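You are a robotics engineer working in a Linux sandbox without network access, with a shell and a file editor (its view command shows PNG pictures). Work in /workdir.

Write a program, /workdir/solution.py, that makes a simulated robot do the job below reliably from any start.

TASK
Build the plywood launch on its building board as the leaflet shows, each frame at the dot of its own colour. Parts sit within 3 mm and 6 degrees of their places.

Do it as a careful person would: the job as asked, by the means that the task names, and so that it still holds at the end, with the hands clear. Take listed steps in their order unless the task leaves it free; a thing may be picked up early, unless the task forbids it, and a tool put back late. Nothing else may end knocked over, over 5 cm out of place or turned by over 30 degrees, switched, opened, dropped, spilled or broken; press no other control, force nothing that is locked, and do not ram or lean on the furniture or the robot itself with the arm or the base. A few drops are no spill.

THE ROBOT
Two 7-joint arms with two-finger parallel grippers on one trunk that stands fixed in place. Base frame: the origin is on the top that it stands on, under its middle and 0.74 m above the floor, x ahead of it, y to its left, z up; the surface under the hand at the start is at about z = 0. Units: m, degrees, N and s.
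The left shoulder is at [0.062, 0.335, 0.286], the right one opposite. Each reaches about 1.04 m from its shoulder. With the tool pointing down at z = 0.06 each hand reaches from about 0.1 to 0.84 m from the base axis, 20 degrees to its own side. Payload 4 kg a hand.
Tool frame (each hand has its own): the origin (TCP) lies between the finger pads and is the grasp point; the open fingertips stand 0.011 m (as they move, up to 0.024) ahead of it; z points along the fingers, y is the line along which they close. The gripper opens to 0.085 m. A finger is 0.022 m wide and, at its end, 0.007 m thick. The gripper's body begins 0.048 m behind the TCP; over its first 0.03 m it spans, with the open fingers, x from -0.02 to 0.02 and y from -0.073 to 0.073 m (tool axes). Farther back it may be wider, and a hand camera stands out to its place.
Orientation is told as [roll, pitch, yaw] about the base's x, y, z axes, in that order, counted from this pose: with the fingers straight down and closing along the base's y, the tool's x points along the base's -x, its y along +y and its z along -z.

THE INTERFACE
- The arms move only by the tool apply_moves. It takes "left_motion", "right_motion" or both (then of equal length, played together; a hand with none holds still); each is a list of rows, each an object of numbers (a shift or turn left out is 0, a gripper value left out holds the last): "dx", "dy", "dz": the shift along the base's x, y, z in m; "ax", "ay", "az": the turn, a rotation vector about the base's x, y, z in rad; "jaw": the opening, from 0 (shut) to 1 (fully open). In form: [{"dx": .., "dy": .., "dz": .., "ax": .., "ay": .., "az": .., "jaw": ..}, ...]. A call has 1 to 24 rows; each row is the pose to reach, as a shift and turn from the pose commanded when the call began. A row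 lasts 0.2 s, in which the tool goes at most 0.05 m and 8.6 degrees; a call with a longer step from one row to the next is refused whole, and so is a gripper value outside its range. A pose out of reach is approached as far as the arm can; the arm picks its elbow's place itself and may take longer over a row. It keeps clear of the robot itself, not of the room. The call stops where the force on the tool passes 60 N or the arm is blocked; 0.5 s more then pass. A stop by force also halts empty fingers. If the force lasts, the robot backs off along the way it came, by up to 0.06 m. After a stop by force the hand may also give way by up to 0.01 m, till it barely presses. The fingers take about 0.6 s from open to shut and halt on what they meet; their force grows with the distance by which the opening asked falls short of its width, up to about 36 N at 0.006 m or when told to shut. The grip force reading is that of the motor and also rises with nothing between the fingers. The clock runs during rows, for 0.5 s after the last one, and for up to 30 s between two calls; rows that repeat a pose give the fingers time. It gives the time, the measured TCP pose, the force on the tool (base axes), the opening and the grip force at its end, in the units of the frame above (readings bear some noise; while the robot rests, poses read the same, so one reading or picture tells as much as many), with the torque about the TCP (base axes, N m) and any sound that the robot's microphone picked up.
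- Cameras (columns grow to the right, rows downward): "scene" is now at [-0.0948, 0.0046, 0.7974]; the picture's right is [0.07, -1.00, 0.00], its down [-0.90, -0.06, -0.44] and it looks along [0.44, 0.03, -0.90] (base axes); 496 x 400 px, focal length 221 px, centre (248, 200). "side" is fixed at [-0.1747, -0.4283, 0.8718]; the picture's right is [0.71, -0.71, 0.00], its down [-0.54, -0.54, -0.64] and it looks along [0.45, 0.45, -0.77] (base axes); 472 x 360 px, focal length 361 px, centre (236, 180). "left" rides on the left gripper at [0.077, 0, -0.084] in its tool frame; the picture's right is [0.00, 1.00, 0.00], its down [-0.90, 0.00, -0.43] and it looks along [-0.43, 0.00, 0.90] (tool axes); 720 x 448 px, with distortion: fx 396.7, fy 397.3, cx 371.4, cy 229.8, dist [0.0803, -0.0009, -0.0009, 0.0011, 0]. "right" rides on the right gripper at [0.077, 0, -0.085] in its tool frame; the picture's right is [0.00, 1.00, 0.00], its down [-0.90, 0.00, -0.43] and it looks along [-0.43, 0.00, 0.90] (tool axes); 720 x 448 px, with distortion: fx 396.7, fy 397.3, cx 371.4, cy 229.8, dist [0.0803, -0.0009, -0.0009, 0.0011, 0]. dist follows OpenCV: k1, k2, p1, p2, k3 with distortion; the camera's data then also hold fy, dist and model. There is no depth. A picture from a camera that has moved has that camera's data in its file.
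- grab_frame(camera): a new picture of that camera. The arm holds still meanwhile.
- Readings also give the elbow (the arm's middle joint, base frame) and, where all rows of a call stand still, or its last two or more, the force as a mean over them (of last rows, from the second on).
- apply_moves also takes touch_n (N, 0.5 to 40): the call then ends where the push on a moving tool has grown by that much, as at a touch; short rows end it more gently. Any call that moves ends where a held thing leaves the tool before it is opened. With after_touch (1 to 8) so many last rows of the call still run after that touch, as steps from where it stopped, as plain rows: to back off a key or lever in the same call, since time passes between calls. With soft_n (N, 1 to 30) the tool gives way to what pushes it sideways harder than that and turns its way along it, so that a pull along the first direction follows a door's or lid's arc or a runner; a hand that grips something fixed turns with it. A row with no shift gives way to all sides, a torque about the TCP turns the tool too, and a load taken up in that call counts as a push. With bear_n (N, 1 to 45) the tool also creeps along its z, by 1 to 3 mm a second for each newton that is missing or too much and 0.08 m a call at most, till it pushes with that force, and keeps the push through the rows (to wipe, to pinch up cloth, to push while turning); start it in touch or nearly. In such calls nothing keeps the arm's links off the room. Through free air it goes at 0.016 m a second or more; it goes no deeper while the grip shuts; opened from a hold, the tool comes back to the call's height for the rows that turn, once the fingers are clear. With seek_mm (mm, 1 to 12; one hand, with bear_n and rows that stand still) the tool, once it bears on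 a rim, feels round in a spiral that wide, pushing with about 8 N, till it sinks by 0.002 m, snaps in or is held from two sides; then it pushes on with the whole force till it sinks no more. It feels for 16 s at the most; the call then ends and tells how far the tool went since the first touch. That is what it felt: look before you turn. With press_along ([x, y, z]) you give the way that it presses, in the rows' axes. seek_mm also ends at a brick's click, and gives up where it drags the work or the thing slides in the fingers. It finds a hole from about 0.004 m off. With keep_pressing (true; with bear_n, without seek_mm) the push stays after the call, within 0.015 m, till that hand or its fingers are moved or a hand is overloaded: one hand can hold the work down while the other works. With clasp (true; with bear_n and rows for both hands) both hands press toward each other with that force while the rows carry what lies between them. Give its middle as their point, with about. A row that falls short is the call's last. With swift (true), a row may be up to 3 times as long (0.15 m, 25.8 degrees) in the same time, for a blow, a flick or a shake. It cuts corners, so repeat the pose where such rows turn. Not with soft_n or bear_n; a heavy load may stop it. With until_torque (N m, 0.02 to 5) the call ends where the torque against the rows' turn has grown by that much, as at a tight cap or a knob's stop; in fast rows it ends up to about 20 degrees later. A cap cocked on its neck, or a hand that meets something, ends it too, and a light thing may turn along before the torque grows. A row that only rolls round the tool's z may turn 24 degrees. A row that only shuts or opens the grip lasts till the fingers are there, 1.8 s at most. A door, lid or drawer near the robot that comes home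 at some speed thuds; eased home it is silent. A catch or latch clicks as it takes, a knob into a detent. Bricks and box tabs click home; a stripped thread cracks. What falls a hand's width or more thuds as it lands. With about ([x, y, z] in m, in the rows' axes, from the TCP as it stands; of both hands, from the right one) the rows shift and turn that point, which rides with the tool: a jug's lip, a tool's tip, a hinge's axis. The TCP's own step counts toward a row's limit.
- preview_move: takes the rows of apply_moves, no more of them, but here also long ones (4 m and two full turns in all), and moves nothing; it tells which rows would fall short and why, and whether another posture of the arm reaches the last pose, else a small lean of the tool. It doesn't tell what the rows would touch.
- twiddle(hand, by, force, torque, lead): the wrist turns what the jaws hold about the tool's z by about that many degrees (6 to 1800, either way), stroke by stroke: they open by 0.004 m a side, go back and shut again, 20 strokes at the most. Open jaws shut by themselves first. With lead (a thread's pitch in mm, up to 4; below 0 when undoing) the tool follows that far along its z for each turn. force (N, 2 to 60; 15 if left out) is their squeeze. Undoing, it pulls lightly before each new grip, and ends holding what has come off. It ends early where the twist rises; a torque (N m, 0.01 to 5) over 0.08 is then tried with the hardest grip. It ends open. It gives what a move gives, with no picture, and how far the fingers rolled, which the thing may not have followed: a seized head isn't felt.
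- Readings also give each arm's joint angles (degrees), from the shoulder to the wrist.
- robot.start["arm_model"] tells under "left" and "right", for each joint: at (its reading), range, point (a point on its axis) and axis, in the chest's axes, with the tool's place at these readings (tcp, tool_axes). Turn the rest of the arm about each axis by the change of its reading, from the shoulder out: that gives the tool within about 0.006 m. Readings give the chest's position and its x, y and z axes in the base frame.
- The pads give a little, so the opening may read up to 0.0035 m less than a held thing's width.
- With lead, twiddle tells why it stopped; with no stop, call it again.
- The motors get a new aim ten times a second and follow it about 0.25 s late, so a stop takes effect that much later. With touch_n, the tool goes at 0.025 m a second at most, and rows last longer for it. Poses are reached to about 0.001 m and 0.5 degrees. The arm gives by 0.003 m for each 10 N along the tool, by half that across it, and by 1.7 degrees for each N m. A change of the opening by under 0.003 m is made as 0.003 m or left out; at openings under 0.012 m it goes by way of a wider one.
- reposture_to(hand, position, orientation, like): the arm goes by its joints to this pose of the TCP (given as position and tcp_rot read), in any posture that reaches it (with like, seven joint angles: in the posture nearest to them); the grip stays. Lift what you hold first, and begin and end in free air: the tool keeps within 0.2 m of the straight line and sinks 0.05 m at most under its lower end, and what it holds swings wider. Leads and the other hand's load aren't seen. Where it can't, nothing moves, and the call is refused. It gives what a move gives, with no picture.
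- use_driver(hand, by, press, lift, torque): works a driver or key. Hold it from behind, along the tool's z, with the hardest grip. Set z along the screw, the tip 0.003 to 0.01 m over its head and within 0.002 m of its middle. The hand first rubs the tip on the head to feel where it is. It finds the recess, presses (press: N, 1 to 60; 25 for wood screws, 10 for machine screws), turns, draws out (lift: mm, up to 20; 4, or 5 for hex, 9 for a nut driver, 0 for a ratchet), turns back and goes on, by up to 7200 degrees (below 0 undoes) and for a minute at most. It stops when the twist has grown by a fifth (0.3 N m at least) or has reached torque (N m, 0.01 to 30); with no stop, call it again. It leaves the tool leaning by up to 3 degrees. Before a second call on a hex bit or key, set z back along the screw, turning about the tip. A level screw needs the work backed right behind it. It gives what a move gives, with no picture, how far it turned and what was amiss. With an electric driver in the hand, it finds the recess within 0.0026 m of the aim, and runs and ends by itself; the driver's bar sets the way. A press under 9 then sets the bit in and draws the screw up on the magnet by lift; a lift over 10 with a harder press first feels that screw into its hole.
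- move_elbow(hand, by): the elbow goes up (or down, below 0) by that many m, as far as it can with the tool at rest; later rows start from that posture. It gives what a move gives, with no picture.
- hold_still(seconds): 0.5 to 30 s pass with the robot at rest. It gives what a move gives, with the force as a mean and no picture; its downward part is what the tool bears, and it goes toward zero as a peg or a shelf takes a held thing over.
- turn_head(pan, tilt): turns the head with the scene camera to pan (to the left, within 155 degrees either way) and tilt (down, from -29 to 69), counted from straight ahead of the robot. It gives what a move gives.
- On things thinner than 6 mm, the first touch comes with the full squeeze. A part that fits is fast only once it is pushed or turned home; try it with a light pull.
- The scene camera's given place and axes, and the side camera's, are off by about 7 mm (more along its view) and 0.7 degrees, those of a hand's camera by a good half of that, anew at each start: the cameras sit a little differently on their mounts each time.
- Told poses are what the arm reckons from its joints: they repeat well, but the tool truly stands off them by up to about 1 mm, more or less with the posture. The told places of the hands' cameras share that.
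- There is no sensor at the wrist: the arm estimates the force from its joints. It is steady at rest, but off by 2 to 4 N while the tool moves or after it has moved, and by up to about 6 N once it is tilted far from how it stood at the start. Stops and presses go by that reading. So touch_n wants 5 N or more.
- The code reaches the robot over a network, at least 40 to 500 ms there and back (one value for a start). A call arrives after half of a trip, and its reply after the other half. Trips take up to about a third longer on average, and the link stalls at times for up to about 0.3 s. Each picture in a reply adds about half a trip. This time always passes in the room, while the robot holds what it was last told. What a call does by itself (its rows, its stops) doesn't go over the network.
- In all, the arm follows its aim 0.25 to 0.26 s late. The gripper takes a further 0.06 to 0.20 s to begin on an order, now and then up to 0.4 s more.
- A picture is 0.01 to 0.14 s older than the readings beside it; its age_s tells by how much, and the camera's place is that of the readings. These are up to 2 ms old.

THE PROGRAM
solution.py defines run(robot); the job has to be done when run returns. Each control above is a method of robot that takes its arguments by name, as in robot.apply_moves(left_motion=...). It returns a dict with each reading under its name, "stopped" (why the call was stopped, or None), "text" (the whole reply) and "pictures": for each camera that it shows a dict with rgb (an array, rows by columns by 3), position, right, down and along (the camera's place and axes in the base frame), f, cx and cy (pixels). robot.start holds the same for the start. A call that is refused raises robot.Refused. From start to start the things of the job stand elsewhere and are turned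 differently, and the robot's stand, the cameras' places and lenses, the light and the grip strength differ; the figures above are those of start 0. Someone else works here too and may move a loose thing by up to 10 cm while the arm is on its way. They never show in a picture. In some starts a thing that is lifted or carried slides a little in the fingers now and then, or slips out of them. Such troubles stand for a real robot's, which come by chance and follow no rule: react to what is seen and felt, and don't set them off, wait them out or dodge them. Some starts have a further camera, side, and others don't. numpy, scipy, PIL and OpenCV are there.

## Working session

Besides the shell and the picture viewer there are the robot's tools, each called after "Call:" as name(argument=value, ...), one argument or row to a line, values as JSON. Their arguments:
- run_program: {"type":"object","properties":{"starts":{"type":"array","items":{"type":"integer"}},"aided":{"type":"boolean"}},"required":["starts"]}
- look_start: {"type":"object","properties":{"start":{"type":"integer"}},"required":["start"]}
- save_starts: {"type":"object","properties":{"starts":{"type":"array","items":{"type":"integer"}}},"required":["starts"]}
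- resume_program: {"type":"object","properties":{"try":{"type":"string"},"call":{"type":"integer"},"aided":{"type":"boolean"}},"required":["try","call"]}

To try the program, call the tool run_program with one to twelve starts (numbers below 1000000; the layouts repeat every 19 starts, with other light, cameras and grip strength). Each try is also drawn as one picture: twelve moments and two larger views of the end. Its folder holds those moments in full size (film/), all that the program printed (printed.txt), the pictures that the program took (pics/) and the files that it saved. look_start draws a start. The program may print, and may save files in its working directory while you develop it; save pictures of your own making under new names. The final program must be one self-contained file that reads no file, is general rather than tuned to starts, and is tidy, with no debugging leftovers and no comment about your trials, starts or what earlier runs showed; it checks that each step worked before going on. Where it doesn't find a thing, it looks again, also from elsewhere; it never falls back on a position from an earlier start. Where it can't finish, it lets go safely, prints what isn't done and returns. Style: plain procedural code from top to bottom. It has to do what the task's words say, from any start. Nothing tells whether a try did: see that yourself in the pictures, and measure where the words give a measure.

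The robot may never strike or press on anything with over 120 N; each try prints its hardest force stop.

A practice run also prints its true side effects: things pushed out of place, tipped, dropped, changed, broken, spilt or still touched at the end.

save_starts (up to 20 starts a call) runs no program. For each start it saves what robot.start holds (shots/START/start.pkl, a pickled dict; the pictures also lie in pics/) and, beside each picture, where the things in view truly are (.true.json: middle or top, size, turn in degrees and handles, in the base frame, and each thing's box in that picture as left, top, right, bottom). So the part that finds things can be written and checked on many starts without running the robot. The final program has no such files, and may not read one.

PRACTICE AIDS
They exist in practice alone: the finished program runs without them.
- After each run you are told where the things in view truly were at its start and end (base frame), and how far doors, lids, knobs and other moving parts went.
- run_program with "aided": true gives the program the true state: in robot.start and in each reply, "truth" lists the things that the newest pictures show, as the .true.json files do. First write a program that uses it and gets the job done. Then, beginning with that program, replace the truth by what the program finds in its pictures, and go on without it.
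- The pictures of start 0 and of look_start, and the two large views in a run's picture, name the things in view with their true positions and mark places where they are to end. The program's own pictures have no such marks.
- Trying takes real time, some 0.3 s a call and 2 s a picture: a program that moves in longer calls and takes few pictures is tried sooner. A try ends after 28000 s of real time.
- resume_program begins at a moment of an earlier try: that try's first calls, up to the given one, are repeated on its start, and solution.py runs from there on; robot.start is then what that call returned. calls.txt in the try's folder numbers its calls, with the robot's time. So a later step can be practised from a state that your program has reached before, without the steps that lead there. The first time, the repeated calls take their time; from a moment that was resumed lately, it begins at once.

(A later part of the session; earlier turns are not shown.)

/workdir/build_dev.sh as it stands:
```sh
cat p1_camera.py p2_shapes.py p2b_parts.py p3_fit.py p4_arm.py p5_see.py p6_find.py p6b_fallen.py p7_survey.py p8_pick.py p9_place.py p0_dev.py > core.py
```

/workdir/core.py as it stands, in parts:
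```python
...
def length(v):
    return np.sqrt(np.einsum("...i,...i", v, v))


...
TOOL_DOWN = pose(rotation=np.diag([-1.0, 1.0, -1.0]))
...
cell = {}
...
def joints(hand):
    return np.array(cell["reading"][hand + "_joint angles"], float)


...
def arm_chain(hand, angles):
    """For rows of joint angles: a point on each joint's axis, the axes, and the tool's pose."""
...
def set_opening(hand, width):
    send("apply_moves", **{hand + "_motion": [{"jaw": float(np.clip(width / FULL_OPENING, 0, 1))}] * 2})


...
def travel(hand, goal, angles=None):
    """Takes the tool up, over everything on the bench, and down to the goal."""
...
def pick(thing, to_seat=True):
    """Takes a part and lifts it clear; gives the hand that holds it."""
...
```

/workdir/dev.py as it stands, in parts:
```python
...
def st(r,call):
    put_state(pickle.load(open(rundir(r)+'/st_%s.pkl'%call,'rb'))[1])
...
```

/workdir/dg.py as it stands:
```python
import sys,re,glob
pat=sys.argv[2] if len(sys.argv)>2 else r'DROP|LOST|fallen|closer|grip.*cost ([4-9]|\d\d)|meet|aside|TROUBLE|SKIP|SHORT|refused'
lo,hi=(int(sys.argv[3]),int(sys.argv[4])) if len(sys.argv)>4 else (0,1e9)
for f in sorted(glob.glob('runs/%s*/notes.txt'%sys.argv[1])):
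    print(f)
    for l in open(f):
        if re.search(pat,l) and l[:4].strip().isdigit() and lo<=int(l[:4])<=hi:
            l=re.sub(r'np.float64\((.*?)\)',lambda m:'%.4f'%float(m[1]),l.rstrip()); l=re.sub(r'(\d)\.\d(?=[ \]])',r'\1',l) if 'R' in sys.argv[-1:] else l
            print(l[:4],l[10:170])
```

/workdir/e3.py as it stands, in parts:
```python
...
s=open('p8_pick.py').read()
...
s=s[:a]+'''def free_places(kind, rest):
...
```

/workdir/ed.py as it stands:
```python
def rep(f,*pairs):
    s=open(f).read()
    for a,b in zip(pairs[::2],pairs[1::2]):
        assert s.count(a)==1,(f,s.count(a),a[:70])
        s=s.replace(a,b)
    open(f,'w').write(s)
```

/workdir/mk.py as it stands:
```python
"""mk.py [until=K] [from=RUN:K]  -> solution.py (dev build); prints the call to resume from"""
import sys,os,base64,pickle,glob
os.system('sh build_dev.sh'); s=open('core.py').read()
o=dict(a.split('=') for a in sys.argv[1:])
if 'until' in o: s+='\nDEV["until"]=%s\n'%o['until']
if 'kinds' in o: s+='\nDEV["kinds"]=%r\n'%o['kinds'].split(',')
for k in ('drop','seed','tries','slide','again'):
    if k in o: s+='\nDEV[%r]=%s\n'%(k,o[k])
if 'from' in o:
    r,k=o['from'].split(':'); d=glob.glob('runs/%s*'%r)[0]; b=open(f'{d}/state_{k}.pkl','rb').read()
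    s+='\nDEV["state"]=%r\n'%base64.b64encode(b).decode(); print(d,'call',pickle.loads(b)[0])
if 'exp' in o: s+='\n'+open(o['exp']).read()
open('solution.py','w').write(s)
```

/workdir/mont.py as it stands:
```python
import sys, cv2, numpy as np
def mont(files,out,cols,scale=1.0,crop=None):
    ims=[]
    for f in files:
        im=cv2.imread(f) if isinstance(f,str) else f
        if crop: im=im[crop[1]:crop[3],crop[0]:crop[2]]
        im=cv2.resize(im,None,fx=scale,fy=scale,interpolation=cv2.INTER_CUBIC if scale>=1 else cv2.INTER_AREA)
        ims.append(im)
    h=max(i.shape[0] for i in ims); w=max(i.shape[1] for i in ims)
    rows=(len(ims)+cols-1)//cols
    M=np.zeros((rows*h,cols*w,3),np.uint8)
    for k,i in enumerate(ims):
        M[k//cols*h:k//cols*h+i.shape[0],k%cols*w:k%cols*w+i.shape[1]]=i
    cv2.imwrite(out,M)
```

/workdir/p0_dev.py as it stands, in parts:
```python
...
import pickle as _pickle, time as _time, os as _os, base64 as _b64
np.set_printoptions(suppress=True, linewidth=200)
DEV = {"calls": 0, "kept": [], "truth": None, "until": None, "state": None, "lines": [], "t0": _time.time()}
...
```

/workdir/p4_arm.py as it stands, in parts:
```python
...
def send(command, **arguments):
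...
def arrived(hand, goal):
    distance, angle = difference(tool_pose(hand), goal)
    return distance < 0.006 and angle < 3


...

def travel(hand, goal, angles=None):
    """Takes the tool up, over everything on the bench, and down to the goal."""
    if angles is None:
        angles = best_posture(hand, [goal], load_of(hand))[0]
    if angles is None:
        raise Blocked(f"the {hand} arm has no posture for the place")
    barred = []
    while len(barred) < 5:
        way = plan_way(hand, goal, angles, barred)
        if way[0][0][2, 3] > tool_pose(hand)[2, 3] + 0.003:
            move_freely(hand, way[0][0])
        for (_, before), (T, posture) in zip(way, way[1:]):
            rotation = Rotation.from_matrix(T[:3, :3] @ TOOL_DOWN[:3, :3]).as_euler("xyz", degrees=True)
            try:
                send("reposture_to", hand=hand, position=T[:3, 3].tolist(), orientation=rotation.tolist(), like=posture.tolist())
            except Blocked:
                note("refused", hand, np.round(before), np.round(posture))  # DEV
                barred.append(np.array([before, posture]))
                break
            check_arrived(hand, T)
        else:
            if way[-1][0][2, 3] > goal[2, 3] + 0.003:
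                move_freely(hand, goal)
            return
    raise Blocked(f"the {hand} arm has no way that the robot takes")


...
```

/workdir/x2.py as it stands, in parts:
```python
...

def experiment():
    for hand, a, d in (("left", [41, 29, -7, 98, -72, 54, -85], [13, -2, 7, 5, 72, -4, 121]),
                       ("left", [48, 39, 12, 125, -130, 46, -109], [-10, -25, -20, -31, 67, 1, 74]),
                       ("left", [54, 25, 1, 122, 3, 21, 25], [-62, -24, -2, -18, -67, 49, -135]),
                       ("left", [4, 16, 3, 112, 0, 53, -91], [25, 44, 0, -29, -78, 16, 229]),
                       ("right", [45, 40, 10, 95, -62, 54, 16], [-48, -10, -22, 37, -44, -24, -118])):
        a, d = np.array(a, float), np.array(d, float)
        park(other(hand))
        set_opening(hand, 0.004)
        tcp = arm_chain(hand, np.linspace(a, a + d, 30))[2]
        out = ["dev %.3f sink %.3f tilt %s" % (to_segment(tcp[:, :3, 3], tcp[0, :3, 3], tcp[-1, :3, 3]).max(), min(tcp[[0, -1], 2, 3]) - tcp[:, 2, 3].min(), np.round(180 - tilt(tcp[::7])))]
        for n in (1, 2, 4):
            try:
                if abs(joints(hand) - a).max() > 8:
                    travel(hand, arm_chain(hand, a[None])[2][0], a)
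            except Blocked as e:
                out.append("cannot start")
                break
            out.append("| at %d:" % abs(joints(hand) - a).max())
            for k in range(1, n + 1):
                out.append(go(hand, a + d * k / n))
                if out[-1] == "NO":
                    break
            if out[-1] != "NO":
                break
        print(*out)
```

Call:
run_program(
  starts=[79],
  aided=true,
)

```text
start 79: the program ran to its end; ended at 188 s after 42 calls; force stops 0; side effects: none; picture: runs/022_start79/film.png
truly, at the start (base frame, m): plywood keel middle [0.495, -0.083, 0.035], turned -90.0 degrees; red dot frame middle [0.285, 0.255, 0.039], turned -90.0 degrees; orange dot frame middle [0.415, 0.15, 0.035], turned -90.0 degrees; yellow dot frame middle [0.415, 0.203, 0.039], turned -90.0 degrees; green dot frame middle [0.285, 0.15, 0.039], turned -90.0 degrees; blue dot frame middle [0.415, 0.255, 0.035], turned -90.0 degrees; purple dot frame middle [0.285, 0.203, 0.039], turned -90.0 degrees; ballast saddle middle [0.157, 0.234, 0.011], turned 47.0 degrees; ballast saddle middle [0.468, 0.31, 0.011], turned 95.0 degrees; deck stringer middle [0.322, -0.183, 0.015], turned 2.0 degrees; deck stringer middle [0.288, -0.074, 0.015], turned -135.0 degrees; aft deck middle [0.399, -0.338, 0.016], turned -84.0 degrees; fore deck middle [0.589, -0.356, 0.009], turned 21.0 degrees; wheelhouse middle [0.097, -0.186, 0.022], turned -25.0 degrees; wheelhouse roof middle [0.209, -0.371, 0.012], turned 3.0 degrees; ship funnel middle [0.392, -0.234, 0.021], turned -94.0 degrees
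truly, at the end (base frame, m): plywood keel middle [0.495, -0.083, 0.035], turned -90.0 degrees; red dot frame middle [0.285, 0.255, 0.039], turned -90.0 degrees; orange dot frame middle [0.415, 0.15, 0.035], turned -90.0 degrees; yellow dot frame middle [0.415, 0.203, 0.039], turned -90.0 degrees; green dot frame middle [0.285, 0.15, 0.039], turned -90.0 degrees; blue dot frame middle [0.415, 0.255, 0.035], turned -90.0 degrees; purple dot frame middle [0.285, 0.203, 0.039], turned -90.0 degrees; ballast saddle middle [0.157, 0.234, 0.011], turned 47.0 degrees; ballast saddle middle [0.468, 0.31, 0.011], turned 95.0 degrees; deck stringer middle [0.322, -0.183, 0.015], turned 2.0 degrees; deck stringer middle [0.288, -0.074, 0.015], turned -135.0 degrees; aft deck middle [0.399, -0.338, 0.016], turned -84.0 degrees; fore deck middle [0.589, -0.356, 0.009], turned 21.0 degrees; wheelhouse middle [0.097, -0.186, 0.022], turned -25.0 degrees; wheelhouse roof middle [0.209, -0.371, 0.012], turned 3.0 degrees; ship funnel middle [0.392, -0.234, 0.021], turned -94.0 degrees
dev 0.054 sink 0.000 tilt [60. 45. 31. 16.  2.] | at 1: ok7s(2)
dev 0.039 sink 0.000 tilt [53. 60. 63. 63. 60.] | at 0: ok5s(0)
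dev 0.034 sink 0.000 tilt [12. 13. 24. 40. 58.] | at 0: ok8s(11)
dev 0.018 sink 0.000 tilt [ 1. 16. 32. 47. 62.] | at 1: ok12s(3)
dev 0.048 sink 0.000 tilt [41. 46. 48. 48. 44.] | at 2: ok7s(0)
t 188.1 calls 42 real 97
```

```bash
cd /workdir && python3 - <<'E'
from dev import *
import re,collections
st('021_start81','1648')
out=[]
for f in sorted(glob.glob('runs/0[12]*/notes.txt')):
    for l in open(f):
        if ' refused ' in l and '[' in l:
            a,b=[np.array([float(x) for x in s.split()]) for s in re.findall(r'\[(.*?)\]',l)]; h=l.split()[3]
            T=arm_chain(h,np.linspace(a,b,30))[2]; g=T[:,2,:3]; ang=lambda u,v:np.degrees(np.arccos(np.clip((u*v).sum(-1),-1,1)))
            out.append('%s:%s %.0f/%.0f'%(f[5:8]+f[14:16],l.split()[0],ang(g[0],g[-1]),np.minimum(ang(g,g[0]),ang(g,g[-1])).max()))
print(' | '.join(out))
E
python3 dg.py 021_start78 '.' 1615 1631 R | cut -c1-200 | grep -v view | head; python3 dg.py 021_start79 '.' 125 136 R | cut -c1-200 | grep -v view
```

```text
0152/:915 1/14 | 01862:185 54/52 | 01862:187 52/46 | 01862:188 52/50 | 01862:190 53/43 | 01862:191 54/47 | 01863:96 80/45 | 01863:98 80/45 | 01863:100 81/47 | 01963:140 49/50 | 02178:196 60/62 | 02178:198 75/55 | 02178:199 76/55 | 02178:201 75/55 | 02178:203 76/54 | 02178:396 42/44 | 02178:398 42/51 | 02178:399 42/47 | 02178:401 67/37 | 02178:403 67/39 | 02178:1623 50/37 | 02178:1625 50/39 | 02178:1627 52/43 | 02178:1629 51/41 | 02178:1631 51/37 | 02179:133 105/62 | 02179:211 82/53 | 02179:213 83/56 | 02179:215 83/60 | 02179:217 82/62 | 02179:219 82/64 | 02179:220 41/22 | 02179:1731 60/39 | 02179:1732 60/41 | 02179:1734 60/40 | 02179:1735 60/41 | 02179:1737 59/39 | 02181:113 67/46 | 02181:1642 63/47 | 02181:1644 64/50 | 02181:1645 64/48 | 02181:1647 63/51 | 02181:1648 63/49 | 02181:1691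 63/48 | 02181:1692 62/47 | 02181:1694 63/49 | 02181:1695 63/47 | 02181:1697 63/51 | 02181:1737 63/46 | 02181:1739 63/47 | 02181:1740 63/47 | 02181:1742 63/50 | 02181:1743 63/47 | 02181:1783 62/45 | 02181:1785 62/48 | 02181:1786 62/47 | 02181:1788 62/49 | 02181:1789 62/46 | 02181:1831 63/45 | 02181:1833 63/48 | 02181:1834 63/47 | 02181:1836 63/50 | 02181:1837 63/47 | 02181:1877 62/45 | 02181:1879 62/48 | 02181:1880 62/47 | 02181:1882 62/49 | 02181:1883 62/46
runs/021_start78/notes.txt
1617 down None [0 -0 0 | 0 -0 -0] [-0.6, -2.9, -0]
1618 shut 0.0224 25 [-0.6, -2.9, -0]
1620 meet 0 [0 0 43 | 0 0 -150] 0.024 [84 159 108 | 12 -38 160] [  1.  47.  -2. 101. -53.  65. 132.] [ 18.  22.   7. 108. -54.  56. 127.]
1623 refusal it found no way there; nothing moved
1623 refused left [-112.    5.  -92.  121.    3.   57.  -33.] [  1.  47.  -2. 101. -53.  65. 132.]
1625 refusal it found no way there; nothing moved
1625 refused left [-120.    9. -105.  118.    8.   63.  -40.] [  1.  44.  -2. 100. -52.  67. 129.]
1627 refusal it found no way there; nothing moved
1627 refused left [-123.   16. -117.  107.   12.   79.  -48.] [  1.  39.  -2.  99. -51.  72. 124.]
runs/021_start79/notes.txt
 127 down None [0 0 0 | 0 -0 -0] [-0.4, -0.6, -0]
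 128 shut 0.0039 32 [0.6, -0.5, 0]
 133 refusal it found no way there; nothing moved
 133 refused left [  48.   39.   12.  125. -130.   46. -109.] [ 38.  14.  -8.  94. -63.  47. -35.]
 136 watch [136 127 214 | 0 -20 -90] 5.3
```

```bash
cd /workdir && python3 - <<'E'
from ed import rep
rep('x2.py','''def experiment():
''','''def experiment():
    hand = pick([t for t in cell["things"] if t["kind"] == "saddle"][0], False)
    print(hand)
''','''        set_opening(hand, 0.004)
''','',''',
                       ("right", [45, 40, 10, 95, -62, 54, 16], [-48, -10, -22, 37, -44, -24, -118]))''',''',
                       ("left", [38, 37, -1, 93, 1, 49, 23], [-10, -13, -8, 39, -126, -27, -125]))''',
'''                    travel(hand, arm_chain(hand, a[None])[2][0], a)
''','''                    for q in np.linspace(joints(hand), a, 5)[1:]:
                        travel(hand, arm_chain(hand, q[None])[2][0], q)
''')
E
python3 mk.py exp=x2.py
```

```text
(no output)
```

Call:
run_program(
  starts=[79],
  aided=true,
)

```text
start 79: the program ran to its end; ended at 361 s after 122 calls; force stops 0; side effects: la ballast1 is still touched; picture: runs/023_start79/film.png
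truly, at the start (base frame, m): plywood keel middle [0.495, -0.083, 0.035], turned -90.0 degrees; red dot frame middle [0.285, 0.255, 0.039], turned -90.0 degrees; orange dot frame middle [0.415, 0.15, 0.035], turned -90.0 degrees; yellow dot frame middle [0.415, 0.203, 0.039], turned -90.0 degrees; green dot frame middle [0.285, 0.15, 0.039], turned -90.0 degrees; blue dot frame middle [0.415, 0.255, 0.035], turned -90.0 degrees; purple dot frame middle [0.285, 0.203, 0.039], turned -90.0 degrees; ballast saddle middle [0.157, 0.234, 0.011], turned 47.0 degrees; ballast saddle middle [0.468, 0.31, 0.011], turned 95.0 degrees; deck stringer middle [0.322, -0.183, 0.015], turned 2.0 degrees; deck stringer middle [0.288, -0.074, 0.015], turned -135.0 degrees; aft deck middle [0.399, -0.338, 0.016], turned -84.0 degrees; fore deck middle [0.589, -0.356, 0.009], turned 21.0 degrees; wheelhouse middle [0.097, -0.186, 0.022], turned -25.0 degrees; wheelhouse roof middle [0.209, -0.371, 0.012], turned 3.0 degrees; ship funnel middle [0.392, -0.234, 0.021], turned -94.0 degrees
truly, at the end (base frame, m): plywood keel middle [0.495, -0.083, 0.035], turned -90.0 degrees; red dot frame middle [0.285, 0.255, 0.039], turned -90.0 degrees; orange dot frame middle [0.415, 0.15, 0.035], turned -90.0 degrees; yellow dot frame middle [0.415, 0.203, 0.039], turned -90.0 degrees; green dot frame middle [0.285, 0.15, 0.039], turned -90.0 degrees; blue dot frame middle [0.415, 0.255, 0.035], turned -90.0 degrees; purple dot frame middle [0.285, 0.203, 0.039], turned -90.0 degrees; ballast saddle middle [0.157, 0.234, 0.011], turned 47.0 degrees; ballast saddle middle [0.389, -0.049, 0.142], turned -158.0 degrees; deck stringer middle [0.322, -0.183, 0.015], turned 2.0 degrees; deck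 stringer middle [0.288, -0.074, 0.015], turned -135.0 degrees; aft deck middle [0.399, -0.338, 0.016], turned -84.0 degrees; fore deck middle [0.589, -0.356, 0.009], turned 21.0 degrees; wheelhouse middle [0.097, -0.186, 0.022], turned -25.0 degrees; wheelhouse roof middle [0.209, -0.371, 0.012], turned 3.0 degrees; ship funnel middle [0.392, -0.234, 0.021], turned -94.0 degrees
the saddle isn't where it was
left
dev 0.054 sink 0.000 tilt [60. 45. 31. 16.  2.] | at 1: NO | at 1: ok5s(0) ok4s(1)
dev 0.039 sink 0.000 tilt [53. 60. 63. 63. 60.] | at 0: NO | at 0: ok4s(2) ok4s(0)
dev 0.034 sink 0.000 tilt [12. 13. 24. 40. 58.] | at 1: NO | at 1: ok5s(2) ok5s(5)
dev 0.018 sink 0.000 tilt [ 1. 16. 32. 47. 62.] | at 2: NO | at 2: ok7s(0) ok7s(2)
dev 0.074 sink 0.001 tilt [ 1. 22. 37. 44. 43.] | at 1: NO | at 1: ok6s(1) NO | at 1: ok3s(1) ok3s(0) ok4s(0) ok4s(1)
t 360.5 calls 122 real 188
```

```bash
cd /workdir && python3 - <<'E'
from ed import rep
rep('p4_arm.py','''def travel(hand, goal, angles=None):''','''def swing(hand, angles):
    """Goes by the joints to a posture; the robot tips a held thing only a little at a time, so that takes several stages."""
    ups = arm_chain(hand, np.linspace(joints(hand), angles, 20))[2][:, 2, :3]
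    stages = 1 + int(length(np.diff(ups, axis=0)).sum() / 0.45) * (hand in cell["held"])
    for posture in np.linspace(joints(hand), angles, stages + 1)[1:]:
        [T] = arm_chain(hand, posture[None])[2]
        rotation = Rotation.from_matrix(T[:3, :3] @ TOOL_DOWN[:3, :3]).as_euler("xyz", degrees=True)
        send("reposture_to", hand=hand, position=T[:3, 3].tolist(), orientation=rotation.tolist(), like=posture.tolist())
        if not arrived(hand, T):
            break


def travel(hand, goal, angles=None):''','''            rotation = Rotation.from_matrix(T[:3, :3] @ TOOL_DOWN[:3, :3]).as_euler("xyz", degrees=True)
            try:
                send("reposture_to", hand=hand, position=T[:3, 3].tolist(), orientation=rotation.tolist(), like=posture.tolist())
''','''            try:
                swing(hand, posture)
''')
rep('p0_dev.py','np.set_printoptions','import warnings as _w; _w.simplefilter("ignore", UserWarning)\nnp.set_printoptions')
E
sh build_dev.sh; cat t11.py; python3 dg.py 021_start76 'fallen|dump|shove|slid|touched' 1600 1705 R;  python3 dg.py 021_start79 'fallen|dump|DROP' 875 950 R
```

```text
from dev import *
import sys,time
ims=[]; G=[]
for f in sys.argv[1:]:
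    r,n=f.split(':'); f=rundir(r)+'/lost_%s.pkl'%n
    thing,views,middle,rch,T0=lost(f); kind=thing['kind']; t=time.time(); DEV['tried']=[]
    others=obstacles(thing); T,sure=find_fallen(kind,views,others,middle,rch,G or [seat_of(thing)]); G=[T] if os.environ.get("G") else []
    print(f[5:],kind,'%.1fs'%(time.time()-t),'%.2f'%sure,None if T is None else (brief(inv(cell['board'])@T),true_error(kind,T)))
    for w,c,s,n,fl,P in sorted(DEV['tried'],key=lambda a:-a[0])[:int(os.environ.get('N',0))]: print('    %.0f cov %.0f share %.2f n %d %s'%(w/1e3,c,s,n,fl),brief(inv(cell['board'])@P))
    if T is not None:
        row=[pshow(V,kind,T,others=others,pad=int(os.environ.get('P',25))) for V in (views*2)[:4]]
        V=dict(views[0]); V['rgb']=np.dstack([((evidence(views[0],kind,others)+1)*127).astype(np.uint8)]*3); row.append(pshow(V,kind,T,pad=int(os.environ.get('P',25)))); ims+=row
grid(ims,5)
runs/021_start76/notes.txt
1617 fallen roof 0.76 [203 -10 122 | -0 0 25]
1617 dump 49
1630 dump 50
1630 shove roof right [157 -18 148 | 0 -0 9] [66. 12.  0.]
1633   touched None [0 0 -0 | 0 0 -0] [-1.6, -1.3, -1]
1634   slid None [0 -0 -2 | -0 0 -0] [-3.8, 0.4, 4]
1651 fallen roof 0.41 [222 -3 77 | -0 -0 90]
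1651 dump 51
1677 fallen roof 0 [192 -0 118 | 0 -0 0]
1677 dump 52
1702 fallen roof 0.41 [195 -1 133 | 177 -5 1]
1702 dump 53
runs/021_start79/notes.txt
 889 DROP purple frame 0.86 [202 -3 96 | 1 -7 -27]
 901 fallen purple frame 0.34 [210 10 51 | 103 90 -104]
 901 dump 23
 925 fallen purple frame 0.32 [159 -7 35 | -174 -62 67]
 925 dump 24
 949 fallen purple frame 0 [210 15 19 | 178 -77 161]
 949 dump 25
```

```bash
cd /workdir && OMP_NUM_THREADS=1 P=70 N=3 python3 t11.py 021_start76:51 021_start79:23
```

```text
021_start76/lost_51.pkl roof 33.8s 0.41 ('[222.1 -3.2 77.6 | -0.0 -0.0 90.6]', 'true-est [-0.6 -13.4 -2.6 | -88.6]')
    40 cov 3047 share 0.41 n 945 True [222.1 -3.2 77.6 | -0.0 -0.0 90.6]
    25 cov 3124 share 0.40 n 880 False [221.0 -2.4 76.1 | 1.3 -5.0 89.5]
    24 cov 3023 share 0.39 n 936 True [221.9 -3.2 77.2 | 0.0 0.0 -89.3]
021_start79/lost_23.pkl purple frame 15.8s 0.34 ('[210.1 10.2 51.8 | 103.0 90.0 -104.4]', 'true-est [8.9 36.7 19.1 | -5.6]')
    3 cov 3828 share 0.34 n 610 True [210.1 10.2 51.8 | 103.0 90.0 -104.4]
    0 cov 3773 share 0.31 n 600 True [210.5 9.9 50.3 | -120.6 -90.0 92.4]
    0 cov 3790 share 0.30 n 611 False [210.4 10.0 51.6 | 148.4 88.4 -59.7]
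```

View /workdir/view/a.png

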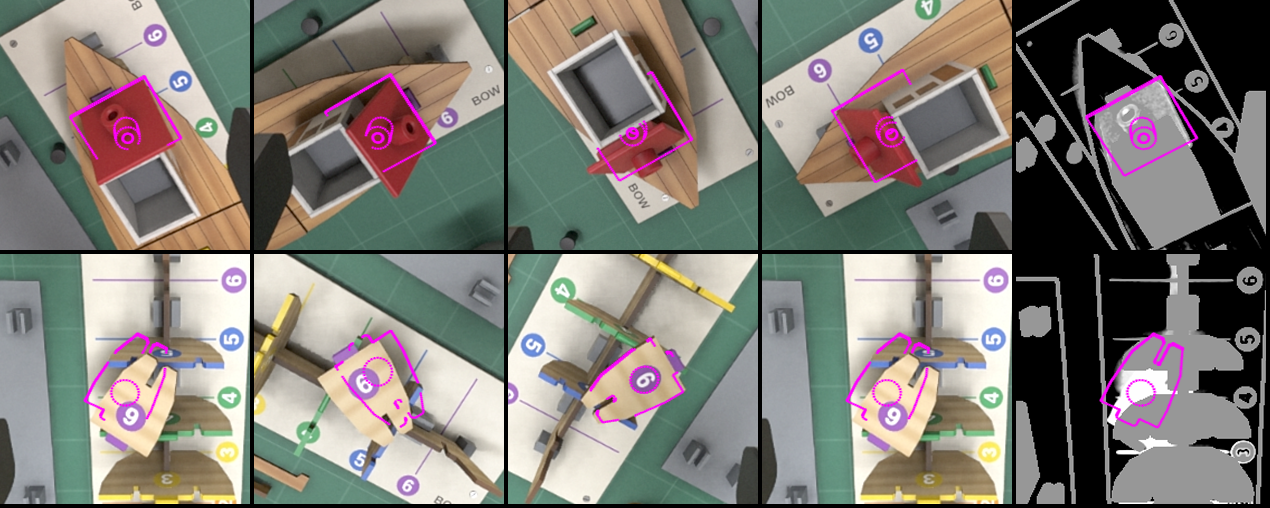

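```bash
cd /workdir && cat p3_fit.py; sed -n 55,143p p2_shapes.py; grep -n -A8 'def sample\|def project' p1_camera.py; cat t16.py
```

```text
# ---------------------------------------------------------------- fitting shapes to the edges in pictures

def edges_in_view(view, model, T, screens):
    """The numbers of a shape's edge points that the view shows, their pixels and the directions across them."""
    eye = view["pose"][:3, 3]
    points = carry(T, model["points"])
    sight = carry(inv(T), eye) - model["points"]
    outline = (model["sides"][0] * sight).sum(1) * (model["sides"][1] * sight).sum(1) <= 0
    pixels = project(view, points)
    along = project(view, carry(T, model["points"] + MM * model["tangents"])) - pixels
    seen = np.flatnonzero(outline & in_picture(view, pixels, 5) & (np.linalg.norm(along, axis=1) * np.linalg.norm(sight, axis=1) > 0.2 * MM * view["K"][0, 0]))
    seen = seen[~hidden(eye, points[seen], [(model, T)] + view["screens"] + list(screens))]
    return seen, pixels[seen], unit(along[seen])[:, ::-1] * [1, -1]


def edge_strength(view, pixels, across, offsets):
    """How strong an edge, lying as expected, is at each offset across each pixel."""
    if "slopes" not in view:
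        smooth = cv2.GaussianBlur(np.sqrt(view["rgb"].astype(np.float32) + 8) * 20, (0, 0), 0.7)
        view["slopes"] = [cv2.Scharr(smooth, -1, dx, 1 - dx, scale=1 / 32) for dx in (1, 0)]
    along = across[:, ::-1] * [1, -1]
    line = pixels[:, None] + offsets[:, None] * across[:, None]
    gx, gy = [sum(sample(slope, line + k * along[:, None]) for k in (-1.5, 0, 1.5)) / 3 for slope in view["slopes"]]
    normal = np.linalg.norm(gx * across[:, :1, None] + gy * across[:, 1:, None], axis=2)
    askew = np.linalg.norm(gx * along[:, :1, None] + gy * along[:, 1:, None], axis=2)
    return np.maximum(normal - askew, 0)


def linearise(shots, x, offsets, screens, most):
    """Edge strengths across all seen points, and how far (pixels) each point moves across its edge with each unknown."""
    strengths, rates = [np.zeros((0, len(offsets)))], [np.zeros((0, len(x)))]
    for view, model, place in shots:
        seen, pixels, across = edges_in_view(view, model, place(x), screens)
        keep = np.unique(np.linspace(0, len(seen) - 1, min(len(seen), most)).astype(int))
        if len(keep):
            points, pixels, across = model["points"][seen[keep]], pixels[keep], across[keep]
            strengths.append(edge_strength(view, pixels, across, offsets))
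            rates.append(np.stack([((project(view, carry(place(x + d), points)) - pixels) * across).sum(1) / 1e-5
                                   for d in 1e-5 * np.eye(len(x))], 1))
    return np.concatenate(strengths), np.concatenate(rates)


def search(shots, x, ranges, screens):
    """The best values of the unknowns on a grid that reaches so far about x."""
    offsets = np.arange(-80.0, 81.0)
    strength, rates = linearise(shots, x, offsets, screens, 500 // len(shots))
    if len(rates) < 10:
        return x
    sweeps = np.percentile(abs(rates), 85, axis=0) * ranges
    step = 1.0
    while np.prod(2 * np.ceil(sweeps / step) + 1) > 30000:
        step *= 1.15
    axes = [np.linspace(-r, r, 2 * int(n) + 1) if n else [0.0] for r, n in zip(ranges, np.ceil(sweeps / step))]
    grid = np.stack(np.meshgrid(*axes), -1).reshape(-1, len(x))
    merit = cv2.dilate((strength / (strength + 6)).astype(np.float32), np.ones((1, 2 * int(step / 2) + 1)))
    merit = cv2.GaussianBlur(merit, (7, 1), 0.4 * step)
    merit[:, [0, -1]] = 0
    total = np.zeros(len(grid))
    for row, rate in zip(merit, rates):
        total += row[np.clip(grid @ rate + 80.5, 0, 160).astype(int)]
    return x + grid[np.argmax(total * (1 - 0.03 * ((grid / np.maximum(ranges, 1e-9)) ** 2).sum(1)))]


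def fit(shots, spreads, ranges=None, screens=(), x=None):
    """Finds the unknowns x that lay shapes on their edges. A shot is (view, shape, function from x to the shape's pose).

    Returns x, the share of the seen edge points that lie on an edge, and their number."""
    spreads = np.array(spreads, float)
    x = np.zeros(len(spreads)) if x is None else x
    if ranges is not None:
        for part in (1, 0.3):
            x = search(shots, x, np.array(ranges, float) * part, screens)
    offsets = np.arange(-4, 4.01, 0.25)
    for reach in (2.0, 1.3, 1.0, 0.8):
        strength, rates = linearise(shots, x, offsets, screens, 700)
        if len(rates) < 10:
            return x, 0.0, len(rates)
        strength = cv2.GaussianBlur(strength, (7, 1), 1.3)
        peak = (strength[:, 1:-1] >= strength[:, :-2]) & (strength[:, 1:-1] > strength[:, 2:])
        best = 1 + np.argmax(peak * np.sqrt(strength[:, 1:-1]) * np.exp(-0.5 * (offsets[1:-1] / reach) ** 2), 1)
        a, b, c = [strength[np.arange(len(best)), best + k] for k in (-1, 0, 1)]
        found = offsets[best] + 0.25 * np.clip((a - c) / np.minimum(2 * (a - 2 * b + c), -1e-6), -0.5, 0.5)
        trust = peak.any(1) * b ** 2 / (b ** 2 + 16)
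        step = np.zeros(len(x))
        for _ in range(6):
            weight = trust / (1 + ((found - rates @ step) / (0.6 * reach)) ** 2)
            step = np.linalg.solve(rates.T @ (rates * weight[:, None]) + np.diag(spreads ** -2.0),
                                   rates.T @ (weight * found) - x / spreads ** 2)
        x = x + step
    return x, float(np.mean((abs(found - rates @ step) < 1.0) & (trust > 0.3))), len(rates)
            for before, here, after in zip(np.roll(loop, 1, 0), loop, np.roll(loop, -1, 0)):
                for z in sorted({z0, z1}):
                    add_edge(np.r_[here, z], np.r_[after, z], item["place"])
                if z1 > z0:
                    sides = [np.cross(unit(np.r_[d, 0]), UP) for d in (here - before, after - here)]
                    add_edge(np.r_[here, z0], np.r_[here, z1], item["place"], *(sides if sides[0] @ sides[1] > 0.9 else []))
    for item in list(prisms) + list(unseen):
        if item["z"][1] > item["z"][0]:
            (z0, z1), corners = item["z"], np.concatenate(item["loops"])
            solids.append({"into": inv(item["place"]), "z": item["z"], "from": corners,
                           "to": np.concatenate([np.roll(loop, -1, 0) for loop in item["loops"]]),
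                           "faces": [[lifted(item, dotted(loop, 0.04), z) for loop in item["loops"]] for z in (z0, z1)]})
            grid = np.stack(np.meshgrid(*map(np.arange, corners.min(0), corners.max(0), [0.006] * 2)), -1).reshape(-1, 2)
            skin += [lifted(item, grid[within(solids[-1], grid)], z) for z in (z0, z1)]
            skin += [lifted(item, dotted(loop, 0.004), z) for loop in item["loops"] for z in np.linspace(z0, z1, int((z1 - z0) / 0.005) + 2)]
    rows = np.array(rows).reshape(-1, 12)
    return {"points": rows[:, :3], "tangents": rows[:, 3:6], "sides": (rows[:, 6:9], rows[:, 9:]), "solids": solids,
            "skin": np.concatenate([rows[:, :3]] + skin)}


def middle_of(model):
    return (model["points"].min(0) + model["points"].max(0)) / 2


def merged(things):
    """One shape of several, given as (shape, pose)."""
    def directions(pick):
        return np.concatenate([pick(model) @ T[:3, :3].T for model, T in things])

    return {"points": np.concatenate([carry(T, model["points"]) for model, T in things]),
            "tangents": directions(lambda model: model["tangents"]),
            "sides": (directions(lambda model: model["sides"][0]), directions(lambda model: model["sides"][1])),
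            "solids": [{**solid, "into": solid["into"] @ inv(T)} for model, T in things for solid in model["solids"]]}


def within(solid, flat):
    a, b = solid["from"], solid["to"]
    x, y = flat[:, :1], flat[:, 1:2]
    spans = (a[:, 1] > y) != (b[:, 1] > y)
    slope = (b[:, 0] - a[:, 0]) / np.where(a[:, 1] == b[:, 1], 1, b[:, 1] - a[:, 1])
    return (spans & (x < a[:, 0] + (y - a[:, 1]) * slope)).sum(1) % 2 == 1


def hidden(eye, points, things):
    """Which of the points lie, seen from the eye, behind any of the things, given as (shape, pose)."""
    def side(p, q, r):
        return (q[..., 0] - p[..., 0]) * (r[..., 1] - p[..., 1]) > (q[..., 1] - p[..., 1]) * (r[..., 0] - p[..., 0])

    out = np.zeros(len(points), bool)
    points = points + 0.5 * MM * unit(eye - points)
    for model, T in things:
        for solid in model["solids"]:
            into = solid["into"] @ inv(T)
            e = carry(into, eye)
            d = carry(into, points) - e
            ends = (np.array(solid["z"]) - e[2]) / np.where(abs(d[:, 2:]) < 1e-9, 1e-9, d[:, 2:])
            t0, t1 = np.maximum(least(ends), 0), np.minimum(-least(-ends), 1)
            p, q = e[:2] + t0[:, None] * d[:, :2], e[:2] + t1[:, None] * d[:, :2]
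            a, b = solid["from"], solid["to"]
            near = np.flatnonzero(~out & (t0 < t1) & (least(np.minimum(np.maximum(p, q) - a.min(0), a.max(0) - np.minimum(p, q))) > 0))
            if len(near):
                p, q = p[near, None], q[near, None]
                crosses = (side(p, q, a) != side(p, q, b)) & (side(a, b, p) != side(a, b, q))
                out[near] = crosses.any(1) | within(solid, p[:, 0])
    return out


def paint(mask, solids, to_pixels):
    """Fills the outlines of solids in a mask."""
    for solid in solids:
        lower, upper = [[np.round(to_pixels(loop) * 8).astype(np.int32) for loop in face] for face in solid["faces"]]
        if min(loop.min() for loop in lower + upper) > -9999 * 8:
            for face in (lower, upper):
                cv2.fillPoly(mask, face, 1, shift=3)
            for a, b in zip(lower, upper):
                for side in np.stack([a, b, np.roll(b, 1, 0), np.roll(a, 1, 0)], 1):
                    cv2.fillConvexPoly(mask, side, 1, shift=3)
    return mask


def silhouette(view, things):
    mask = np.zeros(view["rgb"].shape[:2], np.uint8)
    for model, T in things:
        paint(mask, model["solids"], lambda points: project(view, carry(T, points)))
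    return mask


def grown(mask, pixels):
    return cv2.dilate(mask, cv2.getStructuringElement(cv2.MORPH_ELLIPSE, (2 * pixels + 1,) * 2))
81:def project(view, points):
82-    """Pixels of points in the base frame; what is behind or far beside the camera lands far outside."""
83-    c = carry(inv(view["pose"]), points)
84-    z = np.maximum(c[..., 2], 1e-4)
85-    x, y = np.clip(c[..., 0] / z, -2, 2), np.clip(c[..., 1] / z, -2, 2)
86-    k1, k2, p1, p2, k3 = view["dist"]
87-    r2 = np.minimum(x * x + y * y, 2.5)
88-    radial = 1 + r2 * (k1 + r2 * (k2 + r2 * k3))
89-    u = x * radial + 2 * p1 * x * y + p2 * (r2 + 2 * x * x)
--
106:def sample(image, pixels):
107-    shape = pixels.shape[:-1]
108-    grid = pixels.reshape(-1, shape[-1], 2).astype(np.float32)
109-    out = [cv2.remap(image, grid[i:i + 30000], None, cv2.INTER_LINEAR, borderMode=cv2.BORDER_REPLICATE)
110-           for i in range(0, len(grid), 30000)]
111-    return np.concatenate(out).reshape(shape + image.shape[2:])
112-
113-
114-def in_picture(view, pixels, margin=0):
"""all dumps: first stage then seeded second"""
from dev import *
import sys,time,re
def terr(kind,T):
    t=DEV['truth']; t=t.get('things') if isinstance(t,dict) else t
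    import core
    c=[x for x in t or [] if core._KIND.get(x['name'],x['name'].replace(' dot',''))==kind]
    if not c: return 'no truth'
    P=carry(T,SHAPES[kind]['points']); m=carry(T,middle_of(SHAPES[kind])); x=min(c,key=lambda x:length(np.array(x['centre'])-m))
    return 'err %s z %s'%(np.round((np.array(x['centre'])-m)*1e3),np.round((np.array(x['foot_top_z'])-[P[:,2].min(),P[:,2].max()])*1e3,1))
for a in sys.argv[1:]:
    r,ns=a.split(':'); d=rundir(r); L=[l.split()[2] for l in open(d+'/notes.txt') if re.match(r' *\d+ +\d+ (fallen|closer) ',l)]; G=[]
    for n in ([int(k) for k in ns.split(',')] if ns else range(1,len(L)+1)):
        thing,views,middle,rch,T0=lost(d+'/lost_%d.pkl'%n); kind=thing['kind']; t=time.time(); DEV['tried']=[]
        T,flat,share=find_fallen(kind,views,obstacles(thing),middle,rch,G if L[n-1]=='closer' else []); G=[(T,flat)] if T is not None else []
        print(r[-2:],n,L[n-1],kind,'%.0fs'%(time.time()-t),'%.2f'%share,flat,None if T is None else (brief(inv(cell['board'])@T)+' '+terr(kind,T)),flush=True)
```

```bash
cd /workdir && ls && wc -l p*.py && ls runs | tail -30
```

```text
acc.py
ba.py
build_dev.sh
cache
core.py
dev.py
dg.py
dig.py
e1.py
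e2.py
e3.py
ed.py
ex.py
kin.py
kin2.py
kin3.py
kin4.py
lib0.py
m_survey.py
mk.py
mkfinal.py
mont.py
old
p0_dev.py
p1_camera.py
p2_shapes.py
p2b_parts.py
p3_fit.py
p4_arm.py
p5_see.py
p6_find.py
p6b_fallen.py
p7_survey.py
p8_pick.py
p9_place.py
pics
runs
shots
sm.py
solution.py
start0
t1.py
t10.py
t11.py
t12.py
t13.py
t14.py
t15.py
t16.py
t17.py
t2.py
t3.py
t4.py
t5.py
t6.py
t7.py
t8.py
t9.py
top.py
v1.py
view
x1.py
x2.py
   170 p0_dev.py
   117 p1_camera.py
   143 p2_shapes.py
   175 p2b_parts.py
    92 p3_fit.py
   438 p4_arm.py
    93 p5_see.py
   147 p6_find.py
   172 p6b_fallen.py
   188 p7_survey.py
   487 p8_pick.py
   193 p9_place.py
  2415 total
011_start3
012_start2
013_start2
014_start2
015_start2
016_start40
016_start41
016_start42
016_start44
016_start45
016_start47
017_start0
018_start57
018_start58
018_start59
018_start60
018_start62
018_start63
019_start57
019_start60
019_start63
020_start0
021_start76
021_start77
021_start78
021_start79
021_start81
021_start82
022_start79
023_start79
```

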